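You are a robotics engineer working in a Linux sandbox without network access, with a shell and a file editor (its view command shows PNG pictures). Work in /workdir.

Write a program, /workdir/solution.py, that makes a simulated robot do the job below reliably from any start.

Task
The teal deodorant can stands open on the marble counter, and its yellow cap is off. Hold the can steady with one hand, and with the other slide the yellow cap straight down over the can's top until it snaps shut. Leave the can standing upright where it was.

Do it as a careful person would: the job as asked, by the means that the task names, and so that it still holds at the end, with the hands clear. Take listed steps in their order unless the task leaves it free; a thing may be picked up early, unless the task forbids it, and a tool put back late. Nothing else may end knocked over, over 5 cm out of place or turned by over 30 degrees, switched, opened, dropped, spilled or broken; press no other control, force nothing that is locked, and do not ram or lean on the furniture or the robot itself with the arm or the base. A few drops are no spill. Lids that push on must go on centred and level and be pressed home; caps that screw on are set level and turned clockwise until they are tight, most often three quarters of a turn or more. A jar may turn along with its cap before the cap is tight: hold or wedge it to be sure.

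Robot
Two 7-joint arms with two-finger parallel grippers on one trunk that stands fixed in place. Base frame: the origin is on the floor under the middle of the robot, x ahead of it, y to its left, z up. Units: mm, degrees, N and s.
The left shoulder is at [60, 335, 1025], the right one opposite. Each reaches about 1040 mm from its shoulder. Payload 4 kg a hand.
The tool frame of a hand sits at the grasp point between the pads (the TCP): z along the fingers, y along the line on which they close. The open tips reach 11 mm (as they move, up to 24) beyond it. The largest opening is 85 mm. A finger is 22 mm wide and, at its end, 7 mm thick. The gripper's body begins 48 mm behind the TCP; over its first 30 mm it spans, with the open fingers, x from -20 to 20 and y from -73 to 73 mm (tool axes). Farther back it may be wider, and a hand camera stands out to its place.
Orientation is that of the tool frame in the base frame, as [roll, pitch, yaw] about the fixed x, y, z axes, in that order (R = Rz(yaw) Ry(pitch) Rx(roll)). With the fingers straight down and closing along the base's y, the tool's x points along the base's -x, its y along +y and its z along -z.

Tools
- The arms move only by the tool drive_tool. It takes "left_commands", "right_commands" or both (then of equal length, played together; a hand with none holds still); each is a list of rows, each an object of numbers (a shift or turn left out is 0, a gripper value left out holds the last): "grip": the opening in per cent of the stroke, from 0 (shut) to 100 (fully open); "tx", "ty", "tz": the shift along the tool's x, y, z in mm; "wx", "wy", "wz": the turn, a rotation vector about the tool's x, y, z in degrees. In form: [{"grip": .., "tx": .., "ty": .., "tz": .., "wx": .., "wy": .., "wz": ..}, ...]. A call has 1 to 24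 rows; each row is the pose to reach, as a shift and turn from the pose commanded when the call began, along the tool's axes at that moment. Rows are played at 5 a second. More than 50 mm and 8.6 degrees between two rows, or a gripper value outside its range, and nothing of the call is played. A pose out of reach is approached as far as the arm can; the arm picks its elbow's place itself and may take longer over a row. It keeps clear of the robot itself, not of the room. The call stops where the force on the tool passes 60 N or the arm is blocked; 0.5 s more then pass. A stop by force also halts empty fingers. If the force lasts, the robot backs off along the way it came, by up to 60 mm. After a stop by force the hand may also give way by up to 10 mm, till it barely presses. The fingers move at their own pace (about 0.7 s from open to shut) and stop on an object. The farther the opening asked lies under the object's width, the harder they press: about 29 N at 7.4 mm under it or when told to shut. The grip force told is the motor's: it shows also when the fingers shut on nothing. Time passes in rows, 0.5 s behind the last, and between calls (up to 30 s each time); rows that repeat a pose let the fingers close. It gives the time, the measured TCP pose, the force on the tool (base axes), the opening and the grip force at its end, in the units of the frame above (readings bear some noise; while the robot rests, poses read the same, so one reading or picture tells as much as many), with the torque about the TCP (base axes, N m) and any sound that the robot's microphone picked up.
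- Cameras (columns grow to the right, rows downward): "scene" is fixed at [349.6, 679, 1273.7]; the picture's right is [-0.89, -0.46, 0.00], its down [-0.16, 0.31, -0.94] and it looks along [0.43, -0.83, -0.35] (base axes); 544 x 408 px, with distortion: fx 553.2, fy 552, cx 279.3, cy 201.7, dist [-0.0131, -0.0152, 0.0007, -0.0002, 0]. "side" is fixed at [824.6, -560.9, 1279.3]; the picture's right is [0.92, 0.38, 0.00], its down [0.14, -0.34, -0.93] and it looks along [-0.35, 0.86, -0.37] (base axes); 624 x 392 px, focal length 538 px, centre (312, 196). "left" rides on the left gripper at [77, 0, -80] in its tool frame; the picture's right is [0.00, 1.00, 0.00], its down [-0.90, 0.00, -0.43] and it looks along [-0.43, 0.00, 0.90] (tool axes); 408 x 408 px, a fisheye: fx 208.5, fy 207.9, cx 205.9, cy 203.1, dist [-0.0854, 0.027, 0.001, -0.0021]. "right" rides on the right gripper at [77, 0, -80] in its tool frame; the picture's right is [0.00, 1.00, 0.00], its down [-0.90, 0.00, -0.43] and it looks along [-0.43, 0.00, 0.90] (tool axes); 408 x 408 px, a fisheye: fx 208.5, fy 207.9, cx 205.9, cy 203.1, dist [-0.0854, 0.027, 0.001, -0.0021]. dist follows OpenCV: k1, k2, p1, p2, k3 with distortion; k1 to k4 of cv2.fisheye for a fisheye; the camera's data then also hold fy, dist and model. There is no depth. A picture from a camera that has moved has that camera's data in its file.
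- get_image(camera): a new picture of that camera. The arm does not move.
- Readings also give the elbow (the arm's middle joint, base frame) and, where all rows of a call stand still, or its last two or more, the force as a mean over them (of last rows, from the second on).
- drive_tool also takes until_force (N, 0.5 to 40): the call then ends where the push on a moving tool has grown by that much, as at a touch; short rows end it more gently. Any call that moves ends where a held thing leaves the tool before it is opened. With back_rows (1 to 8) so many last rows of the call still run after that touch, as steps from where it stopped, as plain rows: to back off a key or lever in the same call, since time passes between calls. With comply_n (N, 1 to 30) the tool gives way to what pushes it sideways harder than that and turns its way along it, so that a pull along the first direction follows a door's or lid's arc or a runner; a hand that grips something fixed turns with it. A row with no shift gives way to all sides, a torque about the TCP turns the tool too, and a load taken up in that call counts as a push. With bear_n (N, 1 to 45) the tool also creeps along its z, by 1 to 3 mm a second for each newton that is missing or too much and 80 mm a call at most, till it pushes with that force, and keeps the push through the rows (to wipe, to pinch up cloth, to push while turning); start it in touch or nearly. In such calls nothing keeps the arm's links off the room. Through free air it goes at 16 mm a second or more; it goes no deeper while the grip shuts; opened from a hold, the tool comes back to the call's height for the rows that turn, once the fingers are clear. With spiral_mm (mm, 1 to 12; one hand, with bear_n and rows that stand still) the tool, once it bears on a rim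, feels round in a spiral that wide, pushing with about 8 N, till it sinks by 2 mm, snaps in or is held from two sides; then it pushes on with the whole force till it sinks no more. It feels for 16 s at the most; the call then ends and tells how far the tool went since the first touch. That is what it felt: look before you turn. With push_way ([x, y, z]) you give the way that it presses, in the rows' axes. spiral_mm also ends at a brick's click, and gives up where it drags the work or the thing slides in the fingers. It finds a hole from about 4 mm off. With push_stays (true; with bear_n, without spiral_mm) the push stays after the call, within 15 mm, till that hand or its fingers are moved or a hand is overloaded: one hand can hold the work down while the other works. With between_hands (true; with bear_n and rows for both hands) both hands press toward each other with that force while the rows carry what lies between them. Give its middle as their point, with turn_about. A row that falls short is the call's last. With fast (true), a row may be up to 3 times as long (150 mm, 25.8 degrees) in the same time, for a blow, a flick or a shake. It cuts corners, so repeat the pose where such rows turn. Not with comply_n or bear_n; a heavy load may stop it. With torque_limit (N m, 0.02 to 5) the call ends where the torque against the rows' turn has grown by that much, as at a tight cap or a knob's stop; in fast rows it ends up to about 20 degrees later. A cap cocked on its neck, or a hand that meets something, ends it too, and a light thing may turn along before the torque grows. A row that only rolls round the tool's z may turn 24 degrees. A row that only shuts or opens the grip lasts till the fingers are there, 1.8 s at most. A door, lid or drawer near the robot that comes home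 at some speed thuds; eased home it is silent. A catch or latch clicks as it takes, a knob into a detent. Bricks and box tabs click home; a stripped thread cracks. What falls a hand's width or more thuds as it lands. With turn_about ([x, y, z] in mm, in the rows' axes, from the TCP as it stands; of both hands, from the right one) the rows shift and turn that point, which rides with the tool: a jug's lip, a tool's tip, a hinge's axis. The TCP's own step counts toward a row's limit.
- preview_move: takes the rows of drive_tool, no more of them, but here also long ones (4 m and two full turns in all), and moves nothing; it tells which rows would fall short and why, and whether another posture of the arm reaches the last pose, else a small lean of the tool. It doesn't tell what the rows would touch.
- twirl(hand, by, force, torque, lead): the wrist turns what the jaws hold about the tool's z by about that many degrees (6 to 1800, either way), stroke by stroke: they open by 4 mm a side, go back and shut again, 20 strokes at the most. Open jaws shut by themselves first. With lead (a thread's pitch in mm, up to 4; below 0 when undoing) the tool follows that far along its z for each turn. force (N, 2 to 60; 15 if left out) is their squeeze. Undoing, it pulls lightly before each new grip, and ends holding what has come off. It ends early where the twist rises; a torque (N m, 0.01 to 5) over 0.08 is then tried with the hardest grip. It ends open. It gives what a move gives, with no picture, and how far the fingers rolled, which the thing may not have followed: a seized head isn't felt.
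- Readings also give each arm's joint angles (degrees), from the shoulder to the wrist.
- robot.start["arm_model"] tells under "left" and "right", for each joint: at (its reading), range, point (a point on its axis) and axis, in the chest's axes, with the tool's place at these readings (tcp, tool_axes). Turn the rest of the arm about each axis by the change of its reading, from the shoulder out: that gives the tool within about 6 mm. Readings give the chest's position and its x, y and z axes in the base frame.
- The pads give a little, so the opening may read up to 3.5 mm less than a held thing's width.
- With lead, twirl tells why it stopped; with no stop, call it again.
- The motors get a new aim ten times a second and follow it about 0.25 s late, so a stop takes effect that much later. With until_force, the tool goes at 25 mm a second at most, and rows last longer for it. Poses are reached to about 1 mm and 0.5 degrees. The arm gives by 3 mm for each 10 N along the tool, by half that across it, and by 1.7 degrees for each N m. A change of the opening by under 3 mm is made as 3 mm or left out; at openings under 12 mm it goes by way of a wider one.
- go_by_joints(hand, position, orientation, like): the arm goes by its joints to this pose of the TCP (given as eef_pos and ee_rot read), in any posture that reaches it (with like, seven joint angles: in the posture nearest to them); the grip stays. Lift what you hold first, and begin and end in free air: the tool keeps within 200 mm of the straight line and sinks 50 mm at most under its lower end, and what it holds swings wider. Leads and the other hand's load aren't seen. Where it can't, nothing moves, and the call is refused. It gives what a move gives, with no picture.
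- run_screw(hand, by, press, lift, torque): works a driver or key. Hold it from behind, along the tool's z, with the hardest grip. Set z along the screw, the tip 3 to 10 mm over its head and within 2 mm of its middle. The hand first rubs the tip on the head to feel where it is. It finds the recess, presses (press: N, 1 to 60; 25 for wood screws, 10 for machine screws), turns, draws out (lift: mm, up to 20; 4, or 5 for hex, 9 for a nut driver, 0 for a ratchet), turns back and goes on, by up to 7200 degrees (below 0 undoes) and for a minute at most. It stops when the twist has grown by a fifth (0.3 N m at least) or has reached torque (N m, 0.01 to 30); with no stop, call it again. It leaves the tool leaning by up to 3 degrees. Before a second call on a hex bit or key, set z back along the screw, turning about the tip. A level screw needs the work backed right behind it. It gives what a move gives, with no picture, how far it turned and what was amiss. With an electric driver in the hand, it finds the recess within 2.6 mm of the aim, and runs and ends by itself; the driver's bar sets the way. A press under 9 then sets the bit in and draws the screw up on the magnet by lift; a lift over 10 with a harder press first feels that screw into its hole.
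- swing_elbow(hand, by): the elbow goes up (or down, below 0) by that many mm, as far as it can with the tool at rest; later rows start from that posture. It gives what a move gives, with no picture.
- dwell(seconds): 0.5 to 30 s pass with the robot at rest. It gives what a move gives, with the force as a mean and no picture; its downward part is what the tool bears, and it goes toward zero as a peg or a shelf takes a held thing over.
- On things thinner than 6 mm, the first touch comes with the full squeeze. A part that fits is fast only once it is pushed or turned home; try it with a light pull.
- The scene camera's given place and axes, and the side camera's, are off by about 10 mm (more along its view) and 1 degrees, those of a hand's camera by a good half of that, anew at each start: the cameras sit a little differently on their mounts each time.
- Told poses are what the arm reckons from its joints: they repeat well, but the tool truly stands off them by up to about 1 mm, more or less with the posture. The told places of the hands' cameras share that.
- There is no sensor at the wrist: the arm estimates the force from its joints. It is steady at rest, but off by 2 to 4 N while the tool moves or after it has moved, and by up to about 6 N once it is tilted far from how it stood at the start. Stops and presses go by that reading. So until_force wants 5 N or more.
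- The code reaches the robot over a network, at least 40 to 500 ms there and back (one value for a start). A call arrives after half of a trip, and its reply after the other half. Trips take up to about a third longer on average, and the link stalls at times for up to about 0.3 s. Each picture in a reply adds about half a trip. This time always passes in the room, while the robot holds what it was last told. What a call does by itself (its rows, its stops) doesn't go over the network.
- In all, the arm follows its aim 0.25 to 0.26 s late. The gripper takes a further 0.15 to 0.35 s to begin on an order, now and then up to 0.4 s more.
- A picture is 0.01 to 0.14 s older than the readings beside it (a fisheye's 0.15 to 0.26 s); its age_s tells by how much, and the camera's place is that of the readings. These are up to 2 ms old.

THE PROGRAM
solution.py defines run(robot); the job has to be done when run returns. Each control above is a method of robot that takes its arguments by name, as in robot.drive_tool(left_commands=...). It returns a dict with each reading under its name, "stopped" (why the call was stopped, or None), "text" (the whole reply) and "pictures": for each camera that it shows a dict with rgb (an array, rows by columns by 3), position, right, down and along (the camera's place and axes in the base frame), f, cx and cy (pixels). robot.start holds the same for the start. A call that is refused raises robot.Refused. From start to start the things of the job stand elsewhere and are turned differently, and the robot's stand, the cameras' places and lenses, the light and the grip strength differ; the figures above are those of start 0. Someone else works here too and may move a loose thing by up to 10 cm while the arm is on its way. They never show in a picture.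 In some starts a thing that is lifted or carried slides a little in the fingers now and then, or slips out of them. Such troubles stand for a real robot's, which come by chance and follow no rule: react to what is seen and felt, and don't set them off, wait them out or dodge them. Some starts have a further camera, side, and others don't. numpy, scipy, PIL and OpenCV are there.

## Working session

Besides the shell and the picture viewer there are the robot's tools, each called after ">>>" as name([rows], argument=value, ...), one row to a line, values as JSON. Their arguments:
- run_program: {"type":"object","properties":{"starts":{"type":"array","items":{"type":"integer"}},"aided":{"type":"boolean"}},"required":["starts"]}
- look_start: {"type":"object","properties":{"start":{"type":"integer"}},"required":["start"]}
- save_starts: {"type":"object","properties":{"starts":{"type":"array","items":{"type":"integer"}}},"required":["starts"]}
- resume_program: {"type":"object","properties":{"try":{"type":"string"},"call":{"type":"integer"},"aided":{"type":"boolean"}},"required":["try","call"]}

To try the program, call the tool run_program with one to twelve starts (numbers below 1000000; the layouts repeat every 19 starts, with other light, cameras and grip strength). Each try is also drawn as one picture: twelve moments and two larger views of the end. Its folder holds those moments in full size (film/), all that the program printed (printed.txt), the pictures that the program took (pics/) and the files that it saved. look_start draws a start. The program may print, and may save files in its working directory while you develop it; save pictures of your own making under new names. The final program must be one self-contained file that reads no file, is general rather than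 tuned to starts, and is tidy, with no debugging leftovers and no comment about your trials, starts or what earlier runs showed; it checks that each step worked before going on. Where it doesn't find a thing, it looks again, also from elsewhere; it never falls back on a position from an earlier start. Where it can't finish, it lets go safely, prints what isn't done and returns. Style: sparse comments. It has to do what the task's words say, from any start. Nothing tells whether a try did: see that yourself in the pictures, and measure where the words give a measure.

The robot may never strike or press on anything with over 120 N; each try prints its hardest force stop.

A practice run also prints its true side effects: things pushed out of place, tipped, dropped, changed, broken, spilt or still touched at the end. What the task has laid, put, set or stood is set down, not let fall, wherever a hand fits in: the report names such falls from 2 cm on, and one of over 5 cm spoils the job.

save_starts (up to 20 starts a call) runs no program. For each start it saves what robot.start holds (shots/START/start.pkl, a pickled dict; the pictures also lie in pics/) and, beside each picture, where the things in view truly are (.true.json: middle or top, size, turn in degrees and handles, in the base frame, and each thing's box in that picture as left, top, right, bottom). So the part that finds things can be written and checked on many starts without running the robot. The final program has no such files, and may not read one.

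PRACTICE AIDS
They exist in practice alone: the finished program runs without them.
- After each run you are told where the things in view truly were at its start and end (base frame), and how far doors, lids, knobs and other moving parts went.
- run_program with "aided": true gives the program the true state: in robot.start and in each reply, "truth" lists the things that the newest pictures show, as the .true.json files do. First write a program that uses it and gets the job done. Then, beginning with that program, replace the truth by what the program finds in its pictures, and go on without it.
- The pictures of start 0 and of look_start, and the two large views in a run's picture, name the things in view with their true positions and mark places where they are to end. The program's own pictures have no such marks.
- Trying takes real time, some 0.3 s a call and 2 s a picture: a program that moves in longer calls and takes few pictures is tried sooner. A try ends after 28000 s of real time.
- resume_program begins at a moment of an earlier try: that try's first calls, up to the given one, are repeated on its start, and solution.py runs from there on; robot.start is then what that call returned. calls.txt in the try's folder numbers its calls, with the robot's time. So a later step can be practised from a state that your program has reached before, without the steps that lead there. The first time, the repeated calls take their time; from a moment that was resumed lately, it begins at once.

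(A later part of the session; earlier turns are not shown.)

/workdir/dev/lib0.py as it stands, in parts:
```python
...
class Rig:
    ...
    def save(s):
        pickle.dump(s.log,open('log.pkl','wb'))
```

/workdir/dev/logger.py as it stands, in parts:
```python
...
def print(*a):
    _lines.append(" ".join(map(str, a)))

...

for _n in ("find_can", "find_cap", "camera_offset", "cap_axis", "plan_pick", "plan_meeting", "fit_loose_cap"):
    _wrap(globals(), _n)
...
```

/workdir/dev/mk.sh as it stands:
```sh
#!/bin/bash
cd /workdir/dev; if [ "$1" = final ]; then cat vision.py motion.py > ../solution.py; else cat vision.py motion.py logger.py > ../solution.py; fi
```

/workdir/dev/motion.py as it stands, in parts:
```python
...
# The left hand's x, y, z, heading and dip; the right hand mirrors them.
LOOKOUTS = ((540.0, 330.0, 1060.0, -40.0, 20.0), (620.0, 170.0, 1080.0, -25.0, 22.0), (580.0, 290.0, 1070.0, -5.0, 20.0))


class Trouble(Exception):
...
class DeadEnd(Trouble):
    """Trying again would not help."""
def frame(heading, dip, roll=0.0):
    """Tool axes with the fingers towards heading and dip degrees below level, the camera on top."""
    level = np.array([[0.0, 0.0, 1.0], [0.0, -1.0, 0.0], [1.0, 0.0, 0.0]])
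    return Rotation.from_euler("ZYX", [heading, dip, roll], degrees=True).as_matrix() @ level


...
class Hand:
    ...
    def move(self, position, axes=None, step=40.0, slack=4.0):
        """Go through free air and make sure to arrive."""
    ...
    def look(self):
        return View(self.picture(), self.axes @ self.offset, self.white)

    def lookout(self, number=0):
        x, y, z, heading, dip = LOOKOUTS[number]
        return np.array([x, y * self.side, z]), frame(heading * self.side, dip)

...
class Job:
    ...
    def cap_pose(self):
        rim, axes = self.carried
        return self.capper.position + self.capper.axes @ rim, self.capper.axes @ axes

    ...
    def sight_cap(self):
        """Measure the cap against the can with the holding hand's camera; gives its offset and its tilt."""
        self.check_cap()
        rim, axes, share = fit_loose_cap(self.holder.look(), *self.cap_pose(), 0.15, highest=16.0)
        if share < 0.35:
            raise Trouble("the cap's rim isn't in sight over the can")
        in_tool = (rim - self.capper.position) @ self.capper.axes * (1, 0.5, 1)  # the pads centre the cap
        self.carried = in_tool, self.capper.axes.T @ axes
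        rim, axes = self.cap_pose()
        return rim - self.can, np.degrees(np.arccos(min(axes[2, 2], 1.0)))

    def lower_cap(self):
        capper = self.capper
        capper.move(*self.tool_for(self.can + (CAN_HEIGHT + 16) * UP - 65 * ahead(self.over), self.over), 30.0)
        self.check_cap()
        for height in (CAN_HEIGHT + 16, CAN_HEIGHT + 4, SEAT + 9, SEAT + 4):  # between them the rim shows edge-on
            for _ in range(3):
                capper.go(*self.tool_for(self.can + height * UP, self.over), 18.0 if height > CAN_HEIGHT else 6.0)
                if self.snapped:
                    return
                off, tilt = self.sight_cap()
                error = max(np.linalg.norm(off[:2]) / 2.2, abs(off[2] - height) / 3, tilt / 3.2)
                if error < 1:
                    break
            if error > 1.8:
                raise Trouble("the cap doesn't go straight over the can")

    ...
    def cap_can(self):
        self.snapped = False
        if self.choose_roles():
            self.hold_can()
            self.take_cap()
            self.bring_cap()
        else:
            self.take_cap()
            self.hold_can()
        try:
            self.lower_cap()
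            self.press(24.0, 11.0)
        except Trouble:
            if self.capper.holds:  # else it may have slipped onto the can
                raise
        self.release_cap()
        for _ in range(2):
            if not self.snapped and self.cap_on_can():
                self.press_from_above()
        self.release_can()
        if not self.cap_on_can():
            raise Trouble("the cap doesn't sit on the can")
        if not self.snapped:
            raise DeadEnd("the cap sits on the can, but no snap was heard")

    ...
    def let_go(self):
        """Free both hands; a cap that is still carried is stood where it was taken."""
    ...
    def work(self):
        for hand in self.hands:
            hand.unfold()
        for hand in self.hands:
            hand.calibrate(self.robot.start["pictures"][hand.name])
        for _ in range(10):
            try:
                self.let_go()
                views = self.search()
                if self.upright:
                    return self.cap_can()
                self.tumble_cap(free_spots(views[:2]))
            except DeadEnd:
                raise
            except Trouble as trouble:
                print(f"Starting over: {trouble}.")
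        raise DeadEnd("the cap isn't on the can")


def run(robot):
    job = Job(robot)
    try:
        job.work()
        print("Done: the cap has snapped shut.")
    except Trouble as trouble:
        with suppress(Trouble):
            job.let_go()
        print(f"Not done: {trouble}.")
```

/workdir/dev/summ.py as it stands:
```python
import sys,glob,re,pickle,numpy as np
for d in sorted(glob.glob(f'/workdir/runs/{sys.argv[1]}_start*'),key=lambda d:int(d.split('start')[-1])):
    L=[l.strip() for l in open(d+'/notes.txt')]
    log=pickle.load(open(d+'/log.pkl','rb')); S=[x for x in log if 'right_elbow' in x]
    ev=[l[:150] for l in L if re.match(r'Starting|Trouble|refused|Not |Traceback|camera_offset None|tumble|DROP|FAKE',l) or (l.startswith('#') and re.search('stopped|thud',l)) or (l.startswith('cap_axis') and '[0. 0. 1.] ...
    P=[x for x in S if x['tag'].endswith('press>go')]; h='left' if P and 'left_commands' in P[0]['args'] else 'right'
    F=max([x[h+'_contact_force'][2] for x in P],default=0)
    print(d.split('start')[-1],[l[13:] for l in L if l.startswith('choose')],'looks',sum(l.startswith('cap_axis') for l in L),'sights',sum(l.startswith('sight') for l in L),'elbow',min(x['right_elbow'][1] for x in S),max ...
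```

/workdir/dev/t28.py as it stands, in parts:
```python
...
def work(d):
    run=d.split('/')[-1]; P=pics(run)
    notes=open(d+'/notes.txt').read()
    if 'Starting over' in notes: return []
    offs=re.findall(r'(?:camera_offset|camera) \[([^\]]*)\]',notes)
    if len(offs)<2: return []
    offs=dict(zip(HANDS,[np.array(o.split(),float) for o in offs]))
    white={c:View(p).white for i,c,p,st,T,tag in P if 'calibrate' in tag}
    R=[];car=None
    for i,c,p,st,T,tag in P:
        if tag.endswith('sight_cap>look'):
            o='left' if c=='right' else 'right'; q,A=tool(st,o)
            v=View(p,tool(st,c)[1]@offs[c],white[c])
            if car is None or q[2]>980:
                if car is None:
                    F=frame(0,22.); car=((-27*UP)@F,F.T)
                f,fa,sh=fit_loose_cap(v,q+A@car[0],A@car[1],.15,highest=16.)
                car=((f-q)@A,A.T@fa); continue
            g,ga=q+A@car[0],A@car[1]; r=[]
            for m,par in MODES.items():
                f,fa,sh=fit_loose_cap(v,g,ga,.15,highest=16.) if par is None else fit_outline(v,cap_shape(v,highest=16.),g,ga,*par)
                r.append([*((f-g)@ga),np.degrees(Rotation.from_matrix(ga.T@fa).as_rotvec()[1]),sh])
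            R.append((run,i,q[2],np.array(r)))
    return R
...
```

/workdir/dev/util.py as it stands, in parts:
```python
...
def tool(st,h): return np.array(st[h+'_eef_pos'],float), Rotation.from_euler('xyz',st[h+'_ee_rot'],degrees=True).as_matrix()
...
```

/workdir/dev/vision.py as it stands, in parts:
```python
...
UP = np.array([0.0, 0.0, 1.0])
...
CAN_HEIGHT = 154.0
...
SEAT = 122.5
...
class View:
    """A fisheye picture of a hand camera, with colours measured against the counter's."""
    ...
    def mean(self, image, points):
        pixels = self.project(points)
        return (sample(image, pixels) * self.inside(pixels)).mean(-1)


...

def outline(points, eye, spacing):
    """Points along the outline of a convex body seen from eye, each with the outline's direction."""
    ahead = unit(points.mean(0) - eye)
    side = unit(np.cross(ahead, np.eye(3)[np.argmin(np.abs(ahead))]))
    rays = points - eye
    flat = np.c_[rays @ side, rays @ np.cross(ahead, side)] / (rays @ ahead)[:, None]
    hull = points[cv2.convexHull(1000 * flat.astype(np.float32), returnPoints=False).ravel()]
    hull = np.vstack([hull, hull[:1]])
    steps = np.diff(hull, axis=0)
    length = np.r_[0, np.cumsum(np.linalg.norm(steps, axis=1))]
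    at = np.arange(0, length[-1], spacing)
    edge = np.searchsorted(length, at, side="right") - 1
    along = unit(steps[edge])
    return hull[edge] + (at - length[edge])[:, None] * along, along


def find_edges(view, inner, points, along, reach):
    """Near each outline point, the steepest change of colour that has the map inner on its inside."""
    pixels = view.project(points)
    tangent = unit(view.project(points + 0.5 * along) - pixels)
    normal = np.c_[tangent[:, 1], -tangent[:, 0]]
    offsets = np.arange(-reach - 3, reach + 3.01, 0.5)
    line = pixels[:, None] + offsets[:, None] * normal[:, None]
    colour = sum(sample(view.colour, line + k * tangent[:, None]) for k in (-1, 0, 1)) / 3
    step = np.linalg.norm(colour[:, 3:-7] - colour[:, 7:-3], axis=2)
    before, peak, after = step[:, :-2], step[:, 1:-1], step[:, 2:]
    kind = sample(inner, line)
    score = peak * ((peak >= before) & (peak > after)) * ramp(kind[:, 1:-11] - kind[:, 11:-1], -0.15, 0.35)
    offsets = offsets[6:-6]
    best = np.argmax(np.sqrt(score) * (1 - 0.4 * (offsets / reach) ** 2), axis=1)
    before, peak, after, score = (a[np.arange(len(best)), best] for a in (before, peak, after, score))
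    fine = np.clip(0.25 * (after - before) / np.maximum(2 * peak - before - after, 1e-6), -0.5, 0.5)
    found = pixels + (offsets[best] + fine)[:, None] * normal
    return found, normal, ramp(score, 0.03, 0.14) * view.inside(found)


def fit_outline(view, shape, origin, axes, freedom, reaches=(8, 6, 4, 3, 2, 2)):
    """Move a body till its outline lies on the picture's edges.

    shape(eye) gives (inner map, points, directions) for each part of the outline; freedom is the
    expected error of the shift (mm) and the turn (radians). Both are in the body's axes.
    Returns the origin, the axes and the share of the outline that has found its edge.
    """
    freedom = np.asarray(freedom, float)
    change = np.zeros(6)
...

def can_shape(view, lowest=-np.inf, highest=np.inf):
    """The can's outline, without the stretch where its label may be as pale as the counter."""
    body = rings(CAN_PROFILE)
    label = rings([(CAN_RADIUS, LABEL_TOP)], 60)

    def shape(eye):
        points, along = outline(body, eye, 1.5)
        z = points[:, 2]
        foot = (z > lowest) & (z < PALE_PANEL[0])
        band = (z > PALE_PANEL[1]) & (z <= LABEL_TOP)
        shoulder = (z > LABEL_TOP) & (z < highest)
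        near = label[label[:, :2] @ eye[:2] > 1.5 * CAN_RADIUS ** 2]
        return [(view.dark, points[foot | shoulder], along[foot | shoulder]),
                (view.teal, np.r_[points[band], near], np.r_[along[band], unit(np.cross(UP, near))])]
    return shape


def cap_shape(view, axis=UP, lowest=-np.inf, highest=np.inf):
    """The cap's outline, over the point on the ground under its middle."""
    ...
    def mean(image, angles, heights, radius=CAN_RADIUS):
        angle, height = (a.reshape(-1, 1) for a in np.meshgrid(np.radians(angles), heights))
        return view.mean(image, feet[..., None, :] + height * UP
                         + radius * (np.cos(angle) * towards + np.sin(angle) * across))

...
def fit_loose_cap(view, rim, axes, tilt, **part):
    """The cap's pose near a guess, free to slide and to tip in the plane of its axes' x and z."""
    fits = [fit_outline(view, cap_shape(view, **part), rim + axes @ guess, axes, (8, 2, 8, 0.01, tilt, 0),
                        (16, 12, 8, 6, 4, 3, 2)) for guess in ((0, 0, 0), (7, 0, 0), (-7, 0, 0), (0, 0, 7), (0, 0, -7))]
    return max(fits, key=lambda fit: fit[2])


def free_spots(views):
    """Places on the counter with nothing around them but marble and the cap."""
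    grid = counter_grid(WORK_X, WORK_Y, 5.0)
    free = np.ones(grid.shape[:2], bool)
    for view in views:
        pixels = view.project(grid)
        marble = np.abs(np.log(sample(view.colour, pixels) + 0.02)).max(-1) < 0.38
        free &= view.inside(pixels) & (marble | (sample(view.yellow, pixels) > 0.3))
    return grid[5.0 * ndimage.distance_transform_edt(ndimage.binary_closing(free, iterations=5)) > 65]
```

```bash
cd /workdir/dev; python3 - <<'E'
s=open('vision.py').read()
s=s.replace('''def free_spots(views):''','''def fit_rim(view, rim, axes):
    """The cap's pose by its lower part; a fit far from the guess has to be clearly better than one near it."""
    near = fit_outline(view, cap_shape(view, highest=16.0), rim, axes, (1.5, 1, 1.5, 0.01, 0.025, 0), (6, 4, 3, 2))
    far = fit_loose_cap(view, rim, axes, 0.15, highest=16.0)
    return near if near[2] > max(far[2] - 0.15, 0.35) else far


def free_spots(views):''')
open('vision.py','w').write(s)
s=open('motion.py').read()
s=s.replace("fit_loose_cap(self.holder.look(), *self.cap_pose(), 0.15, highest=16.0)","fit_rim(self.holder.look(), *self.cap_pose())")
open('motion.py','w').write(s)
s=open('t28.py').read()
s=s[:s.index("    R=[];car=None")]+'''    F=frame(0,22.); cars=[((-27*UP)@F,F.T)]*2; R=[]
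    for i,c,p,st,T,tag in P:
        if tag.endswith('sight_cap>look'):
            o='left' if c=='right' else 'right'; q,A=tool(st,o)
            if 964<q[2]<980: continue
            v=View(p,tool(st,c)[1]@offs[c],white[c]); r=[]
            for k in (0,1):
                g,ga=q+A@cars[k][0],A@cars[k][1]
                f,fa,sh=fit_rim(v,g,ga) if k else fit_loose_cap(v,g,ga,.15,highest=16.)
                cars[k]=((f-q)@A*(1,.5,1),A.T@fa)
                r.append([*(F@cars[k][0]+27*UP)[[0,2]],np.degrees(Rotation.from_matrix(F@cars[k][1]).as_rotvec()[1]),sh])
            R.append(r)
    R=np.array(R); R[:,:,:3]-=np.median(R[:,0,:3],axis=0)
    return [(run,R)]
if __name__=='__main__':
    R=sum(Pool(2).map(work,sorted(glob.glob('/workdir/runs/01[0189]_start*'))),[])
    for name,X in (('first',np.array([r[1][0] for r in R])),('all',np.vstack([r[1] for r in R])),('last',np.array([r[1][-1] for r in R]))):
        for k in (0,1): print(name,k,len(X),'rms',np.sqrt((X[:,k,:3]**2).mean(0)),'max',np.abs(X[:,k,:3]).max(0),np.percentile(X[:,k,3],[0,10]))
    for run,X in R:
        if np.abs(X[:,1,:3]).max()>2.5: print(run,'wide',X[:,0].round(1).tolist(),'\\n   new',X[:,1].round(1).tolist())
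'''
open('t29.py','w').write(s)
E
./mk.sh final; OMP_NUM_THREADS=1 python3 t29.py
```

```text
first 0 41 rms [0.77 0.34 1.17] max [3.21 0.81 5.82] [0.84 0.85]
first 1 41 rms [1.05 0.4  1.04] max [4.96 1.04 4.36] [0.76 0.83]
all 0 185 rms [0.46 0.35 0.85] max [3.21 1.62 5.82] [0.49 0.73]
all 1 185 rms [0.59 0.34 0.59] max [4.96 1.08 4.36] [0.5  0.71]
last 0 41 rms [0.32 0.31 0.56] max [1.24 1.07 3.1 ] [0.66 0.78]
last 1 41 rms [0.33 0.29 0.3 ] max [1.24 1.08 1.4 ] [0.56 0.78]
011_start35 wide [[3.2, 0.3, -5.8, 1.0], [0.0, 1.1, -0.5, 0.7], [-0.7, 0.0, 0.6, 0.6], [-0.3, -0.1, 0.8, 0.5], [0.0, -0.0, 0.0, 0.7]] 
   new [[5.0, -0.4, -4.4, 0.9], [0.0, 1.1, -0.5, 0.7], [0.1, 0.3, -0.6, 0.6], [-0.1, 0.1, 0.1, 0.5], [-0.0, -0.1, 0.0, 0.7]]
```

```bash
cd /workdir/dev; sed -i 's/"plan_meeting", "fit_loose_cap")/"plan_meeting", "fit_loose_cap", "fit_rim")/' logger.py; ./mk.sh
```

```text
(no output)
```

>>> run_program(starts=[40007,50009,60018,70013,80011,90010,100006,110001,120008,130003,140003,150000])

```text
start 40007: the program ran to its end; ended at 89 s after 69 calls; force stops 0; side effects: none; picture: runs/020_start40007/film.png
truly, at the start (base frame, mm): deodorant can middle [833.0, -86.0, 877.0], turned -40.0 degrees
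truly, at the end (base frame, mm): deodorant can middle [833.0, -86.0, 877.0], turned -40.0 degrees; lid middle [833.0, -86.0, 944.0], turned -113.0 degrees; rust remover trigger middle [933.0, 1.0, 1025.0], turned to -0.0 degrees (shut 0.0, open 20.0); rust remover middle [925.0, -35.0, 935.0], turned -102.0 degrees; surface cleaner trigger middle [961.0, -135.0, 1025.0], turned to -0.0 degrees (shut 0.0, open 20.0); surface cleaner middle [950.0, -170.0, 935.0], turned -108.0 degrees; glass cleaner trigger middle [969.0, -279.0, 1025.0], turned to -0.0 degrees (shut 0.0, open 20.0); glass cleaner middle [950.0, -310.0, 935.0], turned -122.0 degrees; top drawer unit drawer middle [782.0, -212.0, 657.0], slid to 0.0 (shut 0.0, open 333.0); sponge middle [1070.0, -80.0, 816.0]; toothbrush middle [1090.0, -270.0, 808.0], turned -82.0 degrees
truly, parts that move: basin downlight switch turns from -5 (shut) to 5 (open) degrees: 5 at the start, 5 to 5 on the way, 5 at the end; room lights switch turns from -5 (shut) to 5 (open) degrees: 5 at the start, 5 to 5 on the way, 5 at the end; glass cleaner trigger turns from 0 (shut) to 20 (open) degrees: -0 at the start, -0 to -0 on the way, -0 at the end; surface cleaner trigger turns from 0 (shut) to 20 (open) degrees: -0 at the start, -0 to -0 on the way, -0 at the end; rust remover trigger turns from 0 (shut) to 20 (open) degrees: -0 at the start, -0 to -0 on the way, -0 at the end; top drawer unit drawer slides from 0 (shut) to 333 (open) mm: 0 at the start, 0 to 0 on the way, 0 at the end; second drawer unit drawer slides from 0 (shut) to 333 (open) mm: 0 at the start, 0 to 0 on the way, 0 at the end
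Done: the cap has snapped shut.

start 50009: the program ran to its end; ended at 106 s after 69 calls; force stops 0; side effects: none; picture: runs/020_start50009/film.png
truly, at the start (base frame, mm): deodorant can middle [671.0, -112.0, 877.0], turned 54.0 degrees
truly, at the end (base frame, mm): deodorant can middle [671.0, -112.0, 877.0], turned 54.0 degrees; lid middle [671.0, -112.0, 944.0], turned -66.0 degrees; rust remover middle [925.0, -85.0, 935.0], turned -102.0 degrees; rust remover trigger middle [933.0, -49.0, 1025.0], turned to -0.0 degrees (shut 0.0, open 20.0); surface cleaner trigger middle [961.0, -185.0, 1025.0], turned to -0.0 degrees (shut 0.0, open 20.0); surface cleaner middle [950.0, -220.0, 935.0], turned -108.0 degrees; glass cleaner trigger middle [969.0, -329.0, 1025.0], turned to -0.0 degrees (shut 0.0, open 20.0); top drawer unit drawer middle [782.0, -263.0, 657.0], slid to 0.0 (shut 0.0, open 333.0); glass cleaner middle [950.0, -360.0, 935.0], turned -122.0 degrees
truly, parts that move: glass cleaner trigger turns from 0 (shut) to 20 (open) degrees: -0 at the start, -0 to -0 on the way, -0 at the end; room lights switch turns from -5 (shut) to 5 (open) degrees: 5 at the start, 5 to 5 on the way, 5 at the end; surface cleaner trigger turns from 0 (shut) to 20 (open) degrees: -0 at the start, -0 to -0 on the way, -0 at the end; rust remover trigger turns from 0 (shut) to 20 (open) degrees: -0 at the start, -0 to -0 on the way, -0 at the end; top drawer unit drawer slides from 0 (shut) to 333 (open) mm: 0 at the start, 0 to 0 on the way, 0 at the end; second drawer unit drawer slides from 0 (shut) to 333 (open) mm: 0 at the start, 0 to 0 on the way, 0 at the end
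Done: the cap has snapped shut.

start 60018: the program ran to its end; ended at 92 s after 70 calls; force stops 0; side effects: none; picture: runs/020_start60018/film.png
truly, at the start (base frame, mm): deodorant can middle [843.0, 264.0, 877.0], turned 107.0 degrees
truly, at the end (base frame, mm): deodorant can middle [844.0, 263.0, 877.0], turned 107.0 degrees; lid middle [844.0, 263.0, 944.0], turned -105.0 degrees; rust remover trigger middle [933.0, -49.0, 1025.0], turned to -0.0 degrees (shut 0.0, open 20.0); rust remover middle [925.0, -85.0, 935.0], turned -102.0 degrees; surface cleaner trigger middle [961.0, -185.0, 1025.0], turned to -0.0 degrees (shut 0.0, open 20.0); surface cleaner middle [950.0, -220.0, 935.0], turned -108.0 degrees
truly, parts that move: glass cleaner trigger turns from 0 (shut) to 20 (open) degrees: -0 at the start, -0 to -0 on the way, -0 at the end; room lights switch turns from -5 (shut) to 5 (open) degrees: 5 at the start, 5 to 5 on the way, 5 at the end; surface cleaner trigger turns from 0 (shut) to 20 (open) degrees: -0 at the start, -0 to -0 on the way, -0 at the end; rust remover trigger turns from 0 (shut) to 20 (open) degrees: -0 at the start, -0 to -0 on the way, -0 at the end; top drawer unit drawer slides from 0 (shut) to 333 (open) mm: 0 at the start, 0 to 0 on the way, 0 at the end; second drawer unit drawer slides from 0 (shut) to 333 (open) mm: 0 at the start, 0 to 0 on the way, 0 at the end; left towel ring turns from 0 (shut) to 90 (open) degrees: 0 at the start, 0 to 0 on the way, 0 at the end; pop-up waste slides from 0 (shut) to 11 (open) mm: -0 at the start, -0 to -0 on the way, -0 at the end
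Done: the cap has snapped shut.

start 70013: the program ran to its end; ended at 147 s after 94 calls; force stops 0; side effects: none; picture: runs/020_start70013/film.png
truly, at the start (base frame, mm): deodorant can middle [854.0, 205.0, 877.0], turned -124.0 degrees
truly, at the end (base frame, mm): deodorant can middle [855.0, 204.0, 877.0], turned -125.0 degrees; lid middle [855.0, 204.0, 944.0], turned -127.0 degrees; rust remover trigger middle [933.0, -49.0, 1025.0], turned to -0.0 degrees (shut 0.0, open 20.0); rust remover middle [925.0, -85.0, 935.0], turned -102.0 degrees; surface cleaner trigger middle [961.0, -185.0, 1025.0], turned to -0.0 degrees (shut 0.0, open 20.0); surface cleaner middle [950.0, -220.0, 935.0], turned -108.0 degrees; sponge middle [1070.0, -130.0, 816.0]
truly, parts that move: glass cleaner trigger turns from 0 (shut) to 20 (open) degrees: -0 at the start, -0 to -0 on the way, -0 at the end; basin downlight switch turns from -5 (shut) to 5 (open) degrees: 5 at the start, 5 to 5 on the way, 5 at the end; surface cleaner trigger turns from 0 (shut) to 20 (open) degrees: -0 at the start, -0 to -0 on the way, -0 at the end; room lights switch turns from -5 (shut) to 5 (open) degrees: 5 at the start, 5 to 5 on the way, 5 at the end; rust remover trigger turns from 0 (shut) to 20 (open) degrees: -0 at the start, -0 to -0 on the way, -0 at the end; top drawer unit drawer slides from 0 (shut) to 333 (open) mm: 0 at the start, 0 to 0 on the way, 0 at the end; second drawer unit drawer slides from 0 (shut) to 333 (open) mm: 0 at the start, 0 to 0 on the way, 0 at the end; left towel ring turns from 0 (shut) to 90 (open) degrees: 0 at the start, 0 to 0 on the way, 0 at the end
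Done: the cap has snapped shut.

start 80011: the program ran to its end; ended at 96 s after 69 calls; force stops 0; side effects: none; picture: runs/020_start80011/film.png
truly, at the start (base frame, mm): deodorant can middle [802.0, 63.0, 877.0], turned -123.0 degrees
truly, at the end (base frame, mm): deodorant can middle [802.0, 63.0, 877.0], turned -123.0 degrees; lid middle [802.0, 63.0, 944.0], turned -59.0 degrees; rust remover trigger middle [983.0, -49.0, 1025.0], turned to -0.0 degrees (shut 0.0, open 20.0); rust remover middle [975.0, -85.0, 935.0], turned -102.0 degrees; surface cleaner trigger middle [1011.0, -185.0, 1025.0], turned to -0.0 degrees (shut 0.0, open 20.0); surface cleaner middle [1000.0, -220.0, 935.0], turned -108.0 degrees; glass cleaner trigger middle [1019.0, -329.0, 1025.0], turned to -0.0 degrees (shut 0.0, open 20.0); top drawer unit drawer middle [832.0, -263.0, 657.0], slid to 0.0 (shut 0.0, open 333.0); glass cleaner middle [1000.0, -360.0, 935.0], turned -122.0 degrees
truly, parts that move: room lights switch turns from -5 (shut) to 5 (open) degrees: 5 at the start, 5 to 5 on the way, 5 at the end; basin downlight switch turns from -5 (shut) to 5 (open) degrees: 5 at the start, 5 to 5 on the way, 5 at the end; glass cleaner trigger turns from 0 (shut) to 20 (open) degrees: -0 at the start, -0 to -0 on the way, -0 at the end; surface cleaner trigger turns from 0 (shut) to 20 (open) degrees: -0 at the start, -0 to -0 on the way, -0 at the end; rust remover trigger turns from 0 (shut) to 20 (open) degrees: -0 at the start, -0 to -0 on the way, -0 at the end; top drawer unit drawer slides from 0 (shut) to 333 (open) mm: 0 at the start, 0 to 0 on the way, 0 at the end; second drawer unit drawer slides from 0 (shut) to 333 (open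) mm: 0 at the start, 0 to 0 on the way, 0 at the end
Done: the cap has snapped shut.

start 90010: the program ran to its end; ended at 107 s after 69 calls; force stops 0; side effects: none; picture: runs/020_start90010/film.png
truly, at the start (base frame, mm): deodorant can middle [733.0, 41.0, 877.0], turned -141.0 degrees; lid middle [710.0, -80.0, 821.0], turned -90.0 degrees
truly, at the end (base frame, mm): deodorant can middle [734.0, 41.0, 877.0], turned -141.0 degrees; lid middle [734.0, 41.0, 944.0], turned -76.0 degrees; rust remover trigger middle [883.0, -49.0, 1025.0], turned to -0.0 degrees (shut 0.0, open 20.0); rust remover middle [875.0, -85.0, 935.0], turned -102.0 degrees; surface cleaner trigger middle [911.0, -185.0, 1025.0], turned to -0.0 degrees (shut 0.0, open 20.0); surface cleaner middle [900.0, -220.0, 935.0], turned -108.0 degrees; glass cleaner trigger middle [919.0, -329.0, 1025.0], turned to -0.0 degrees (shut 0.0, open 20.0); glass cleaner middle [900.0, -360.0, 935.0], turned -122.0 degrees; sponge middle [1020.0, -130.0, 816.0]
truly, parts that move: basin downlight switch turns from -5 (shut) to 5 (open) degrees: 5 at the start, 5 to 5 on the way, 5 at the end; room lights switch turns from -5 (shut) to 5 (open) degrees: 5 at the start, 5 to 5 on the way, 5 at the end; surface cleaner trigger turns from 0 (shut) to 20 (open) degrees: -0 at the start, -0 to -0 on the way, -0 at the end; rust remover trigger turns from 0 (shut) to 20 (open) degrees: -0 at the start, -0 to -0 on the way, -0 at the end; glass cleaner trigger turns from 0 (shut) to 20 (open) degrees: -0 at the start, -0 to -0 on the way, -0 at the end; top drawer unit drawer slides from 0 (shut) to 333 (open) mm: 0 at the start, 0 to 0 on the way, 0 at the end
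Done: the cap has snapped shut.

start 100006: the program ran to its end; ended at 85 s after 70 calls; force stops 0; side effects: none; picture: runs/020_start100006/film.png
truly, at the start (base frame, mm): deodorant can middle [749.0, 245.0, 877.0], turned -2.0 degrees; lid middle [760.0, -30.0, 821.0], turned -90.0 degrees
truly, at the end (base frame, mm): deodorant can middle [749.0, 244.0, 877.0], turned -3.0 degrees; lid middle [749.0, 244.0, 944.0], turned -58.0 degrees; rust remover trigger middle [933.0, 1.0, 1025.0], turned to -0.0 degrees (shut 0.0, open 20.0); rust remover middle [925.0, -35.0, 935.0], turned -102.0 degrees; surface cleaner middle [950.0, -170.0, 935.0], turned -108.0 degrees
truly, parts that move: basin downlight switch turns from -5 (shut) to 5 (open) degrees: 5 at the start, 5 to 5 on the way, 5 at the end; room lights switch turns from -5 (shut) to 5 (open) degrees: 5 at the start, 5 to 5 on the way, 5 at the end; glass cleaner trigger turns from 0 (shut) to 20 (open) degrees: -0 at the start, -0 to -0 on the way, -0 at the end; surface cleaner trigger turns from 0 (shut) to 20 (open) degrees: -0 at the start, -0 to -0 on the way, -0 at the end; rust remover trigger turns from 0 (shut) to 20 (open) degrees: -0 at the start, -0 to -0 on the way, -0 at the end; top drawer unit drawer slides from 0 (shut) to 333 (open) mm: 0 at the start, 0 to 0 on the way, 0 at the end; second drawer unit drawer slides from 0 (shut) to 333 (open) mm: 0 at the start, 0 to 0 on the way, 0 at the end
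Done: the cap has snapped shut.

start 110001: the program ran to its end; ended at 94 s after 69 calls; force stops 0; side effects: none; picture: runs/020_start110001/film.png
truly, at the start (base frame, mm): deodorant can middle [873.0, 79.0, 877.0], turned 129.0 degrees
truly, at the end (base frame, mm): deodorant can middle [874.0, 79.0, 877.0], turned 129.0 degrees; lid middle [874.0, 79.0, 944.0], turned -68.0 degrees; rust remover trigger middle [983.0, 1.0, 1025.0], turned to -0.0 degrees (shut 0.0, open 20.0); rust remover middle [975.0, -35.0, 935.0], turned -102.0 degrees; surface cleaner trigger middle [1011.0, -135.0, 1025.0], turned to -0.0 degrees (shut 0.0, open 20.0); surface cleaner middle [1000.0, -170.0, 935.0], turned -108.0 degrees; glass cleaner trigger middle [1019.0, -279.0, 1025.0], turned to -0.0 degrees (shut 0.0, open 20.0); glass cleaner middle [1000.0, -310.0, 935.0], turned -122.0 degrees; top drawer unit drawer middle [832.0, -213.0, 657.0], slid to 0.0 (shut 0.0, open 333.0); sponge middle [1120.0, -80.0, 816.0]
truly, parts that move: room lights switch turns from -5 (shut) to 5 (open) degrees: 5 at the start, 5 to 5 on the way, 5 at the end; basin downlight switch turns from -5 (shut) to 5 (open) degrees: 5 at the start, 5 to 5 on the way, 5 at the end; glass cleaner trigger turns from 0 (shut) to 20 (open) degrees: -0 at the start, -0 to -0 on the way, -0 at the end; rust remover trigger turns from 0 (shut) to 20 (open) degrees: -0 at the start, -0 to -0 on the way, -0 at the end; surface cleaner trigger turns from 0 (shut) to 20 (open) degrees: -0 at the start, -0 to -0 on the way, -0 at the end; top drawer unit drawer slides from 0 (shut) to 333 (open) mm: 0 at the start, 0 to 0 on the way, 0 at the end; second drawer unit drawer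 slides from 0 (shut) to 333 (open) mm: 0 at the start, 0 to 0 on the way, 0 at the end
Done: the cap has snapped shut.

start 120008: the program ran to its end; ended at 84 s after 69 calls; force stops 0; side effects: none; picture: runs/020_start120008/film.png
truly, at the start (base frame, mm): deodorant can middle [707.0, 40.0, 877.0], turned -67.0 degrees
truly, at the end (base frame, mm): deodorant can middle [708.0, 40.0, 877.0], turned -67.0 degrees; lid middle [708.0, 40.0, 944.0], turned -62.0 degrees; rust remover trigger middle [983.0, -49.0, 1025.0], turned to -0.0 degrees (shut 0.0, open 20.0); rust remover middle [975.0, -85.0, 935.0], turned -102.0 degrees; surface cleaner trigger middle [1011.0, -185.0, 1025.0], turned to -0.0 degrees (shut 0.0, open 20.0); surface cleaner middle [1000.0, -220.0, 935.0], turned -108.0 degrees
truly, parts that move: room lights switch turns from -5 (shut) to 5 (open) degrees: 5 at the start, 5 to 5 on the way, 5 at the end; basin downlight switch turns from -5 (shut) to 5 (open) degrees: 5 at the start, 5 to 5 on the way, 5 at the end; glass cleaner trigger turns from 0 (shut) to 20 (open) degrees: -0 at the start, -0 to -0 on the way, -0 at the end; surface cleaner trigger turns from 0 (shut) to 20 (open) degrees: -0 at the start, -0 to -0 on the way, -0 at the end; rust remover trigger turns from 0 (shut) to 20 (open) degrees: -0 at the start, -0 to -0 on the way, -0 at the end; top drawer unit drawer slides from 0 (shut) to 333 (open) mm: 0 at the start, 0 to 0 on the way, 0 at the end; second drawer unit drawer slides from 0 (shut) to 333 (open) mm: 0 at the start, 0 to 0 on the way, 0 at the end
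Done: the cap has snapped shut.

start 130003: the program ran to its end; ended at 202 s after 151 calls; force stops 0; side effects: none; picture: runs/020_start130003/film.png
truly, at the start (base frame, mm): deodorant can middle [668.0, 32.0, 877.0], turned 4.0 degrees; lid middle [760.0, -80.0, 821.0], turned -90.0 degrees
truly, at the end (base frame, mm): deodorant can middle [668.0, 32.0, 877.0], turned 3.0 degrees; lid middle [668.0, 32.0, 944.0], turned -51.0 degrees; rust remover trigger middle [933.0, -49.0, 1025.0], turned to -0.0 degrees (shut 0.0, open 20.0); rust remover middle [925.0, -85.0, 935.0], turned -102.0 degrees; surface cleaner trigger middle [961.0, -185.0, 1025.0], turned to -0.0 degrees (shut 0.0, open 20.0); surface cleaner middle [950.0, -220.0, 935.0], turned -108.0 degrees
truly, parts that move: basin downlight switch turns from -5 (shut) to 5 (open) degrees: 5 at the start, 5 to 5 on the way, 5 at the end; room lights switch turns from -5 (shut) to 5 (open) degrees: 5 at the start, 5 to 5 on the way, 5 at the end; glass cleaner trigger turns from 0 (shut) to 20 (open) degrees: -0 at the start, -0 to -0 on the way, -0 at the end; surface cleaner trigger turns from 0 (shut) to 20 (open) degrees: -0 at the start, -0 to -0 on the way, -0 at the end; rust remover trigger turns from 0 (shut) to 20 (open) degrees: -0 at the start, -0 to -0 on the way, -0 at the end; top drawer unit drawer slides from 0 (shut) to 333 (open) mm: 0 at the start, 0 to 0 on the way, 0 at the end; second drawer unit drawer slides from 0 (shut) to 333 (open) mm: 0 at the start, 0 to 0 on the way, 0 at the end
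Done: the cap has snapped shut.

start 140003: the program ran to its end; ended at 100 s after 68 calls; force stops 0; side effects: none; picture: runs/020_start140003/film.png
truly, at the start (base frame, mm): deodorant can middle [602.0, 23.0, 877.0], turned 106.0 degrees; lid middle [710.0, -130.0, 821.0], turned -90.0 degrees
truly, at the end (base frame, mm): deodorant can middle [602.0, 23.0, 877.0], turned 106.0 degrees; lid middle [602.0, 23.0, 944.0], turned -57.0 degrees; rust remover trigger middle [883.0, -99.0, 1025.0], turned to -0.0 degrees (shut 0.0, open 20.0); rust remover middle [875.0, -135.0, 935.0], turned -102.0 degrees; surface cleaner trigger middle [911.0, -235.0, 1025.0], turned to -0.0 degrees (shut 0.0, open 20.0); surface cleaner middle [900.0, -270.0, 935.0], turned -108.0 degrees
truly, parts that move: surface cleaner trigger turns from 0 (shut) to 20 (open) degrees: -0 at the start, -0 to -0 on the way, -0 at the end; basin downlight switch turns from -5 (shut) to 5 (open) degrees: 5 at the start, 5 to 5 on the way, 5 at the end; room lights switch turns from -5 (shut) to 5 (open) degrees: 5 at the start, 5 to 5 on the way, 5 at the end; top drawer unit drawer slides from 0 (shut) to 333 (open) mm: 0 at the start, 0 to 0 on the way, 0 at the end; rust remover trigger turns from 0 (shut) to 20 (open) degrees: -0 at the start, -0 to -0 on the way, -0 at the end; glass cleaner trigger turns from 0 (shut) to 20 (open) degrees: -0 at the start, -0 to -0 on the way, -0 at the end
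Done: the cap has snapped shut.

start 150000: the program ran to its end; ended at 102 s after 71 calls; force stops 0; side effects: none; picture: runs/020_start150000/film.png
truly, at the start (base frame, mm): deodorant can middle [873.0, 70.0, 877.0], turned 54.0 degrees
truly, at the end (base frame, mm): deodorant can middle [873.0, 70.0, 877.0], turned 54.0 degrees; lid middle [873.0, 70.0, 944.0], turned -68.0 degrees; rust remover trigger middle [983.0, -49.0, 1025.0], turned to -0.0 degrees (shut 0.0, open 20.0); rust remover middle [975.0, -85.0, 935.0], turned -102.0 degrees; surface cleaner trigger middle [1011.0, -185.0, 1025.0], turned to -0.0 degrees (shut 0.0, open 20.0); surface cleaner middle [1000.0, -220.0, 935.0], turned -108.0 degrees; glass cleaner trigger middle [1019.0, -329.0, 1025.0], turned to -0.0 degrees (shut 0.0, open 20.0); sponge middle [1120.0, -130.0, 816.0]; glass cleaner middle [1000.0, -360.0, 935.0], turned -122.0 degrees
truly, parts that move: room lights switch turns from -5 (shut) to 5 (open) degrees: 5 at the start, 5 to 5 on the way, 5 at the end; basin downlight switch turns from -5 (shut) to 5 (open) degrees: 5 at the start, 5 to 5 on the way, 5 at the end; glass cleaner trigger turns from 0 (shut) to 20 (open) degrees: -0 at the start, -0 to -0 on the way, -0 at the end; surface cleaner trigger turns from 0 (shut) to 20 (open) degrees: -0 at the start, -0 to -0 on the way, -0 at the end; rust remover trigger turns from 0 (shut) to 20 (open) degrees: -0 at the start, -0 to -0 on the way, -0 at the end; top drawer unit drawer slides from 0 (shut) to 333 (open) mm: 0 at the start, 0 to 0 on the way, 0 at the end; second drawer unit drawer slides from 0 (shut) to 333 (open) mm: 0 at the start, 0 to 0 on the way, 0 at the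 end
Done: the cap has snapped shut.
```

```bash
cd /workdir/dev; python3 summ.py 020 | cut -c1-170
```

```text
40007 ['left False'] looks 1 sights 4 elbow -424.0 422.9 press 7 10.5 
50009 ['left False'] looks 1 sights 4 elbow -452.9 423.2 press 6 15.8 
60018 ['left False'] looks 1 sights 4 elbow -424.0 481.1 press 6 13.7 
70013 ['left False', 'left False'] looks 2 sights 5 elbow -426.1 441.0 press 6 11.3  
      #23 drive_tool cap_can>hold_can>bring_cap>carry>move>go 49.0 stopped in row 9 (left hand): the held thing left the tool; the commanded pose is now the 
      Starting over: the left hand was stopped in row 9 (left hand): the held thing left the tool; the commanded pose is now the measured one.
80011 ['right True'] looks 1 sights 4 elbow -425.1 426.1 press 7 18.3 
90010 ['right True'] looks 1 sights 4 elbow -424.9 423.0 press 6 18.0 
100006 ['right True'] looks 1 sights 4 elbow -423.0 527.3 press 7 11.6 
110001 ['right True'] looks 1 sights 4 elbow -424.1 449.9 press 7 11.4 
120008 ['right True'] looks 1 sights 4 elbow -425.2 423.2 press 6 13.2 
130003 ['right True', 'right True'] looks 3 sights 5 elbow -461.8 436.1 press 6 13.3  
      #43 drive_tool cap_can>lower_cap>go 64.8 stopped in row 7 (right hand): the held thing left the tool; the commanded pose is now the measured one heard 
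      Starting over: the cap doesn't sit on the can. 
      cap_axis [-0. -1.  0.] True 
      tumble_cap right
140003 ['right True'] looks 1 sights 4 elbow -424.1 425.0 press 5 13.0 
150000 ['right True'] looks 1 sights 4 elbow -424.0 444.0 press 7 12.0 
```

```bash
cd /workdir/dev; grep -v get_image ../runs/020_start130003/notes.txt | grep -v "^find_\|^fit_\|^plan" | sed -n '22,62p' | cut -c1-200 | sed 's/drive_tool //; s/the commanded pose is now the measured one//'; python3 -c "
from PIL import Image
im=Image.open('/workdir/runs/020_start130003/film.png').crop((0,0,1280,600)); im.save('v.png')"
```

```text
   #39 cap_can>bring_cap>carry>move>go 59.3  
   #40 cap_can>lower_cap>move>go 61.6  
   #41 cap_can>lower_cap>move>go 62.5  
   #43 cap_can>lower_cap>go 64.8 stopped in row 7 (right hand): the held thing left the tool;  heard: thud
   #44 cap_can>release_cap>withdraw>grip 66.7  
   #45 cap_can>release_cap>withdraw>rise>move>go 67.6  
   #46 cap_can>release_cap>withdraw>hover>move>go 69.5  
   #47 cap_can>release_cap>withdraw>grip 71.2  
cap_on_can False
cap_on_can False
   #52 cap_can>release_can>withdraw>grip 74.2  
   #53 cap_can>release_can>withdraw>rise>move>go 76.3  
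   #54 cap_can>release_can>withdraw>hover>move>go 78.0  
   #55 cap_can>release_can>withdraw>grip 79.7  
cap_on_can False
Starting over: the cap doesn't sit on the can.
   #58 search>move>go 83.2  
   #59 search>move>go 86.1  
cap_axis [-0. -1.  0.] True
   #62 tumble_cap>take_cap>hover>move>go 90.4  
   #65 tumble_cap>take_cap>close_in>move>go 93.8  
   #68 tumble_cap>take_cap>close_in>move>go 96.6  
   #71 tumble_cap>take_cap>close_in>move>go 99.7  
   #72 tumble_cap>take_cap>grip 101.6  
   #73 tumble_cap>carry>move>go 102.7  
   #74 tumble_cap>carry>move>go 106.4  
   #75 tumble_cap>carry>move>go 107.3  
   #76 tumble_cap>move>go 108.2  
   #77 tumble_cap>move>go 112.2  
   #78 tumble_cap>move>go 113.3  
   #79 tumble_cap>move>go 114.2  
   #80 tumble_cap>move>go 115.1  
   #81 tumble_cap>release_cap>withdraw>grip 117.2  
   #82 tumble_cap>release_cap>withdraw>rise>move>go 119.3  
   #83 tumble_cap>release_cap>withdraw>rise>move>go 120.2  
   #84 tumble_cap>release_cap>withdraw>hover>move>go 124.2  
   #85 tumble_cap>release_cap>withdraw>grip 126.3  
tumble_cap right
   #86 search>move>go 129.1  
cap_axis [0. 0. 1.] True
choose_roles right True
```

View /workdir/dev/v.png

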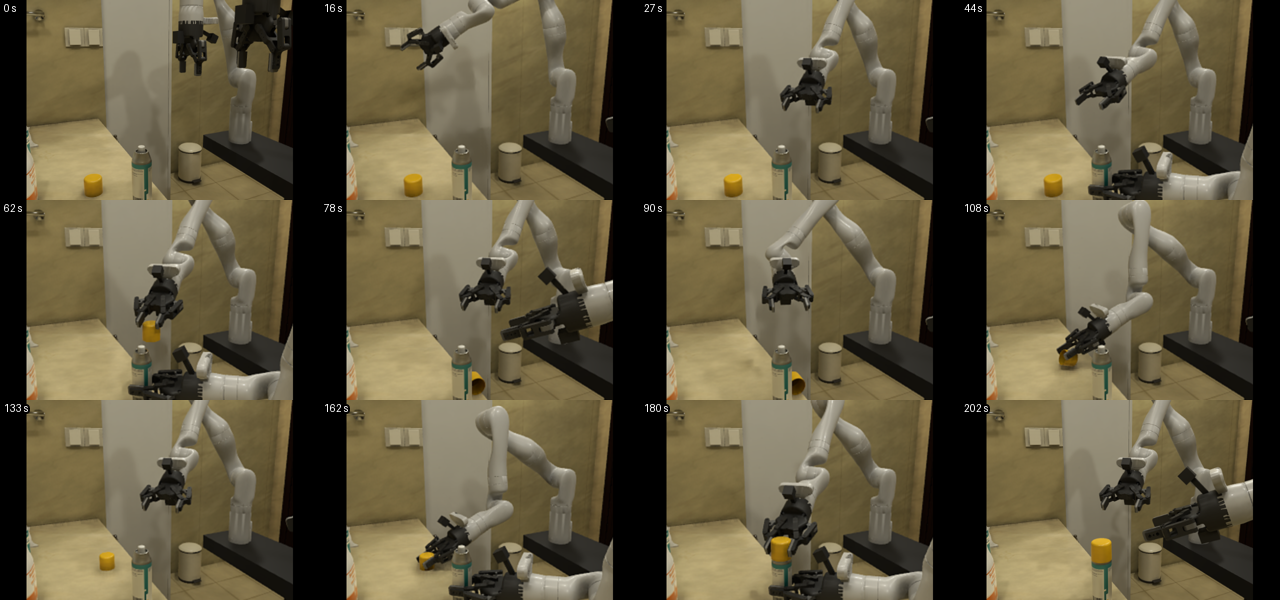

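```bash
cd /workdir/dev; cp vision.py vision_v3.py; cp motion.py motion_v3.py; python3 - <<'E'
import re
s=open('vision.py').read()
a,b=s.index('def outline('),s.index('def find_edges')
s=s[:a]+re.sub(r'\bahead\b','sight',s[a:b])+s[b:]
a,b=s.index('def fit_outline('),s.index('def can_shape')
s=s[:a]+re.sub(r'\bframe\b','turned',s[a:b])+s[b:]
open('vision.py','w').write(s)
s=open('motion.py').read()
s=s[:s.index('def run(robot)')]+'''def run(robot):
    job = Job(robot)
    try:
        job.work()
        print("Done: the cap has snapped shut.")
    except Trouble as trouble:
        print(f"Not done, the cap isn't snapped shut: {trouble}.")
    with suppress(Trouble):
        job.let_go()
        for hand in job.hands:
            hand.move(*hand.lookout())
'''
s=s.replace('''raise DeadEnd("the cap isn't on the can")''','''raise DeadEnd("every attempt has failed")''')
s=s.replace('''raise DeadEnd("the cap sits on the can, but no snap was heard")''','''raise DeadEnd("it sits on the can, but no snap was heard")''')
s=s.replace('''        for height in (CAN_HEIGHT + 16, CAN_HEIGHT + 4, SEAT + 9, SEAT + 4):  # between them the rim shows edge-on
''','''        # No stop is at the height of the holding hand's camera, from where the rim shows edge-on.
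        for height in (CAN_HEIGHT + 16, CAN_HEIGHT + 4, SEAT + 9, SEAT + 4):
''')
open('motion.py','w').write(s)
E
./mk.sh final; cd ..; python3 -m pyflakes solution.py 2>&1 | head; awk 'length>120{print FILENAME": "FNR": "length}' solution.py; grep -n "open(\|pickle\|truth\|print(" solution.py; grep -n "#" solution.py; wc -l solution.py; python3 -c "import solution"; sed -n '/^class Job/,$p' solution.py | sed -n '60,125p'
```

```text
python3.13: No module named pyflakes
solution.py: 403: 121
solution.py: 537: 121
541:def footprint(place, heading, half_width=75.0):
552:                + (max(36 - cdist(footprint(cap, heading), obstacles).min(), 0) / 10) ** 3
632:        return can if beside is None else np.vstack([can, footprint(self.can, beside, 62.0)])
661:            elif cdist(footprint(self.can, self.beside, 62.0), [self.cap[:2]]).min() < CAP_RADIUS + 10:
731:        swept = np.vstack([footprint(a + part * (b - a), h + part * (k - h), 62.0)
884:                print(f"Starting over: {trouble}.")
892:        print("Done: the cap has snapped shut.")
894:        print(f"Not done, the cap isn't snapped shut: {trouble}.")
18:# Shapes are (radius, height) profiles over the can's foot and the cap's rim.
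47:# The ways from rim to top of a cap at rest: upright, upside down, or lying.
56:# ---------------------------------------------------------------- pictures
63:        self.rgb = np.where(rgb > 251, np.maximum(rgb, rgb[..., 2:] * MARBLE), rgb)  # undoes overexposure
391:# ---------------------------------------------------------------- hands
393:WRIST = 309.0  # from the TCP back to the wrist's centre
395:CLEAR = COUNTER + 210.0  # at this height a hand, with the cap in it, passes over the can
396:LOW = COUNTER + 25.0  # the rim's height while the cap is carried
399:SPREAD = 92.0  # between the headings of the two hands at the can
402:# The left hand's x, y, z, heading and dip; the right hand mirrors them.
433:        self.offset = np.zeros(3)  # of the camera from its told place, in tool axes
537:                + (max(abs(sideways) - 500, 0) / 60) ** 2 + (max(-sideways - 530, 0) / 10) ** 2  # a wall is on the right
564:# ---------------------------------------------------------------- the job
570:        self.can = self.cap = None  # places on the counter
571:        self.axis = UP  # of the cap as it rests there
572:        self.over = self.beside = self.pick = 0.0  # headings: capper at the can, holder at the can, capper at the cap
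574:        self.carried = None  # the cap's rim and axes in the capper's tool frame
575:        self.watched = None  # the rim as the capper's own camera saw it
591:    # looking
627:    # taking hold
703:    # carrying
767:    # capping
775:        in_tool = (rim - self.capper.position) @ self.capper.axes * (1, 0.5, 1)  # the pads centre the cap
784:        # No stop is at the height of the holding hand's camera, from where the rim shows edge-on.
832:            if self.capper.holds:  # else it may have slipped onto the can
844:    # letting go
898 solution.py
                   for rim, axes, share in fits)

    # taking hold

    def obstacles(self, beside=None):
        """The can's footprint, with that of a hand at it along this heading."""
        can = (self.can + rings([(CAN_RADIUS, 0.0)], 16))[:, :2]
        return can if beside is None else np.vstack([can, footprint(self.can, beside, 62.0)])

    def choose_roles(self):
        """Settle which hand does what; tells whether the can may be held while the cap is taken."""
        plans = []
        for capper, holder in (self.hands[::-1], self.hands):
            cost, over, beside = plan_meeting(capper, holder, self.can)
            for can_first in (True, False):
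                pick = plan_pick(capper, self.cap, UP, self.obstacles(beside if can_first else None))[0]
                total = cost + 0.3 * (capper.side > 0) + (1.25 * pick if can_first else pick + 1)
                plans.append((total, capper, holder, over, beside, can_first))
        _, self.capper, self.holder, self.over, self.beside, can_first = min(plans, key=lambda plan: plan[0])
        return can_first

    def close_in(self, hand, name, height, axes):
        """Come to the thing along the fingers, looking on the way; draws back if something has been moved."""
        for back in (100.0, 50.0, 0.0):
            if not self.unmoved(name):
                hand.rise()
                return False
            hand.move(getattr(self, name) + height * UP - back * axes[:, 2], axes, 15.0 + back / 5)
        return True

    def hold_can(self):
        capper, holder = self.capper, self.holder
        for _ in range(4):
            _, self.over, self.beside = plan_meeting(capper, holder, self.can)
            if self.carried:
                self.bring_cap()
            elif cdist(footprint(self.can, self.beside, 62.0), [self.cap[:2]]).min() < CAP_RADIUS + 10:
                raise Trouble("the cap stands in the way to the can")
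            else:
                capper.hover(self.can, self.over)
            holder.hover(self.can, self.beside)
            if self.close_in(holder, "can", CAN_GRASP, frame(self.beside, CAN_DIP)):
                break
        else:
            raise Trouble("the can doesn't stay in place")
        if fit_can(holder.look(), self.can, 4.0, lowest=50.0)[1] < 0.3:
            raise Trouble("the can isn't between the fingers")
        holder.grip(SQUEEZE)
        if not holder.holds:
            raise Trouble("the fingers have missed the can")
        self.held = True
        sightings = [(view, *fit_can(view, self.can, 4.0, lowest=50.0)) for view in (holder.look(), capper.look())]
        _, seen, share = sightings[0]
        if share < 0.3:
            raise Trouble("the can doesn't stand upright in the fingers")
        self.can = merge([(view, place) for view, place, share in sightings if share >= 0.3])
        holder.offset = holder.offset + (self.can - seen) @ holder.axes

    def take_cap(self):
        capper = self.capper
        for _ in range(4):
            cost, self.pick = plan_pick(capper, self.cap, self.axis, self.obstacles(self.beside if self.held else None))
            if cost > (14 if self.held else 24):
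                raise (Trouble if self.held else DeadEnd)("the hand has no room to take the cap")
            capper.hover(self.cap, self.pick)
            if self.close_in(capper, "cap", CAP_GRASP, frame(self.pick, CAP_DIP)):
```

```bash
cd /workdir/dev; python3 - <<'E'
s=open('motion.py').read()
s=s.replace('''LOOKOUTS = ((540.0, 330.0, 1060.0, -40.0, 20.0), (620.0, 170.0, 1080.0, -25.0, 22.0), (580.0, 290.0, 1070.0, -5.0, 20.0))''',
'''LOOKOUTS = ((540.0, 330.0, 1060.0, -40.0, 20.0),
            (620.0, 170.0, 1080.0, -25.0, 22.0),
            (580.0, 290.0, 1070.0, -5.0, 20.0))''')
s=s.replace('''                + (max(abs(sideways) - 500, 0) / 60) ** 2 + (max(-sideways - 530, 0) / 10) ** 2  # a wall is on the right
''','''                + (max(abs(sideways) - 500, 0) / 60) ** 2
                + (max(-sideways - 530, 0) / 10) ** 2  # a wall is on the right
''')
open('motion.py','w').write(s)
E
./mk.sh final; cd ..; awk 'length>120' solution.py; python3 -c "import solution"; tail -32 solution.py; md5sum solution.py
```

```text
        self.release_can()

    def work(self):
        for hand in self.hands:
            hand.unfold()
        for hand in self.hands:
            hand.calibrate(self.robot.start["pictures"][hand.name])
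        for _ in range(10):
            try:
                self.let_go()
                views = self.search()
                if self.upright:
                    return self.cap_can()
                self.tumble_cap(free_spots(views[:2]))
            except DeadEnd:
                raise
            except Trouble as trouble:
                print(f"Starting over: {trouble}.")
        raise DeadEnd("every attempt has failed")


def run(robot):
    job = Job(robot)
    try:
        job.work()
        print("Done: the cap has snapped shut.")
    except Trouble as trouble:
        print(f"Not done, the cap isn't snapped shut: {trouble}.")
    with suppress(Trouble):
        job.let_go()
        for hand in job.hands:
            hand.move(*hand.lookout())
555ccf3b60209ee22751fe645e01b504  solution.py
```

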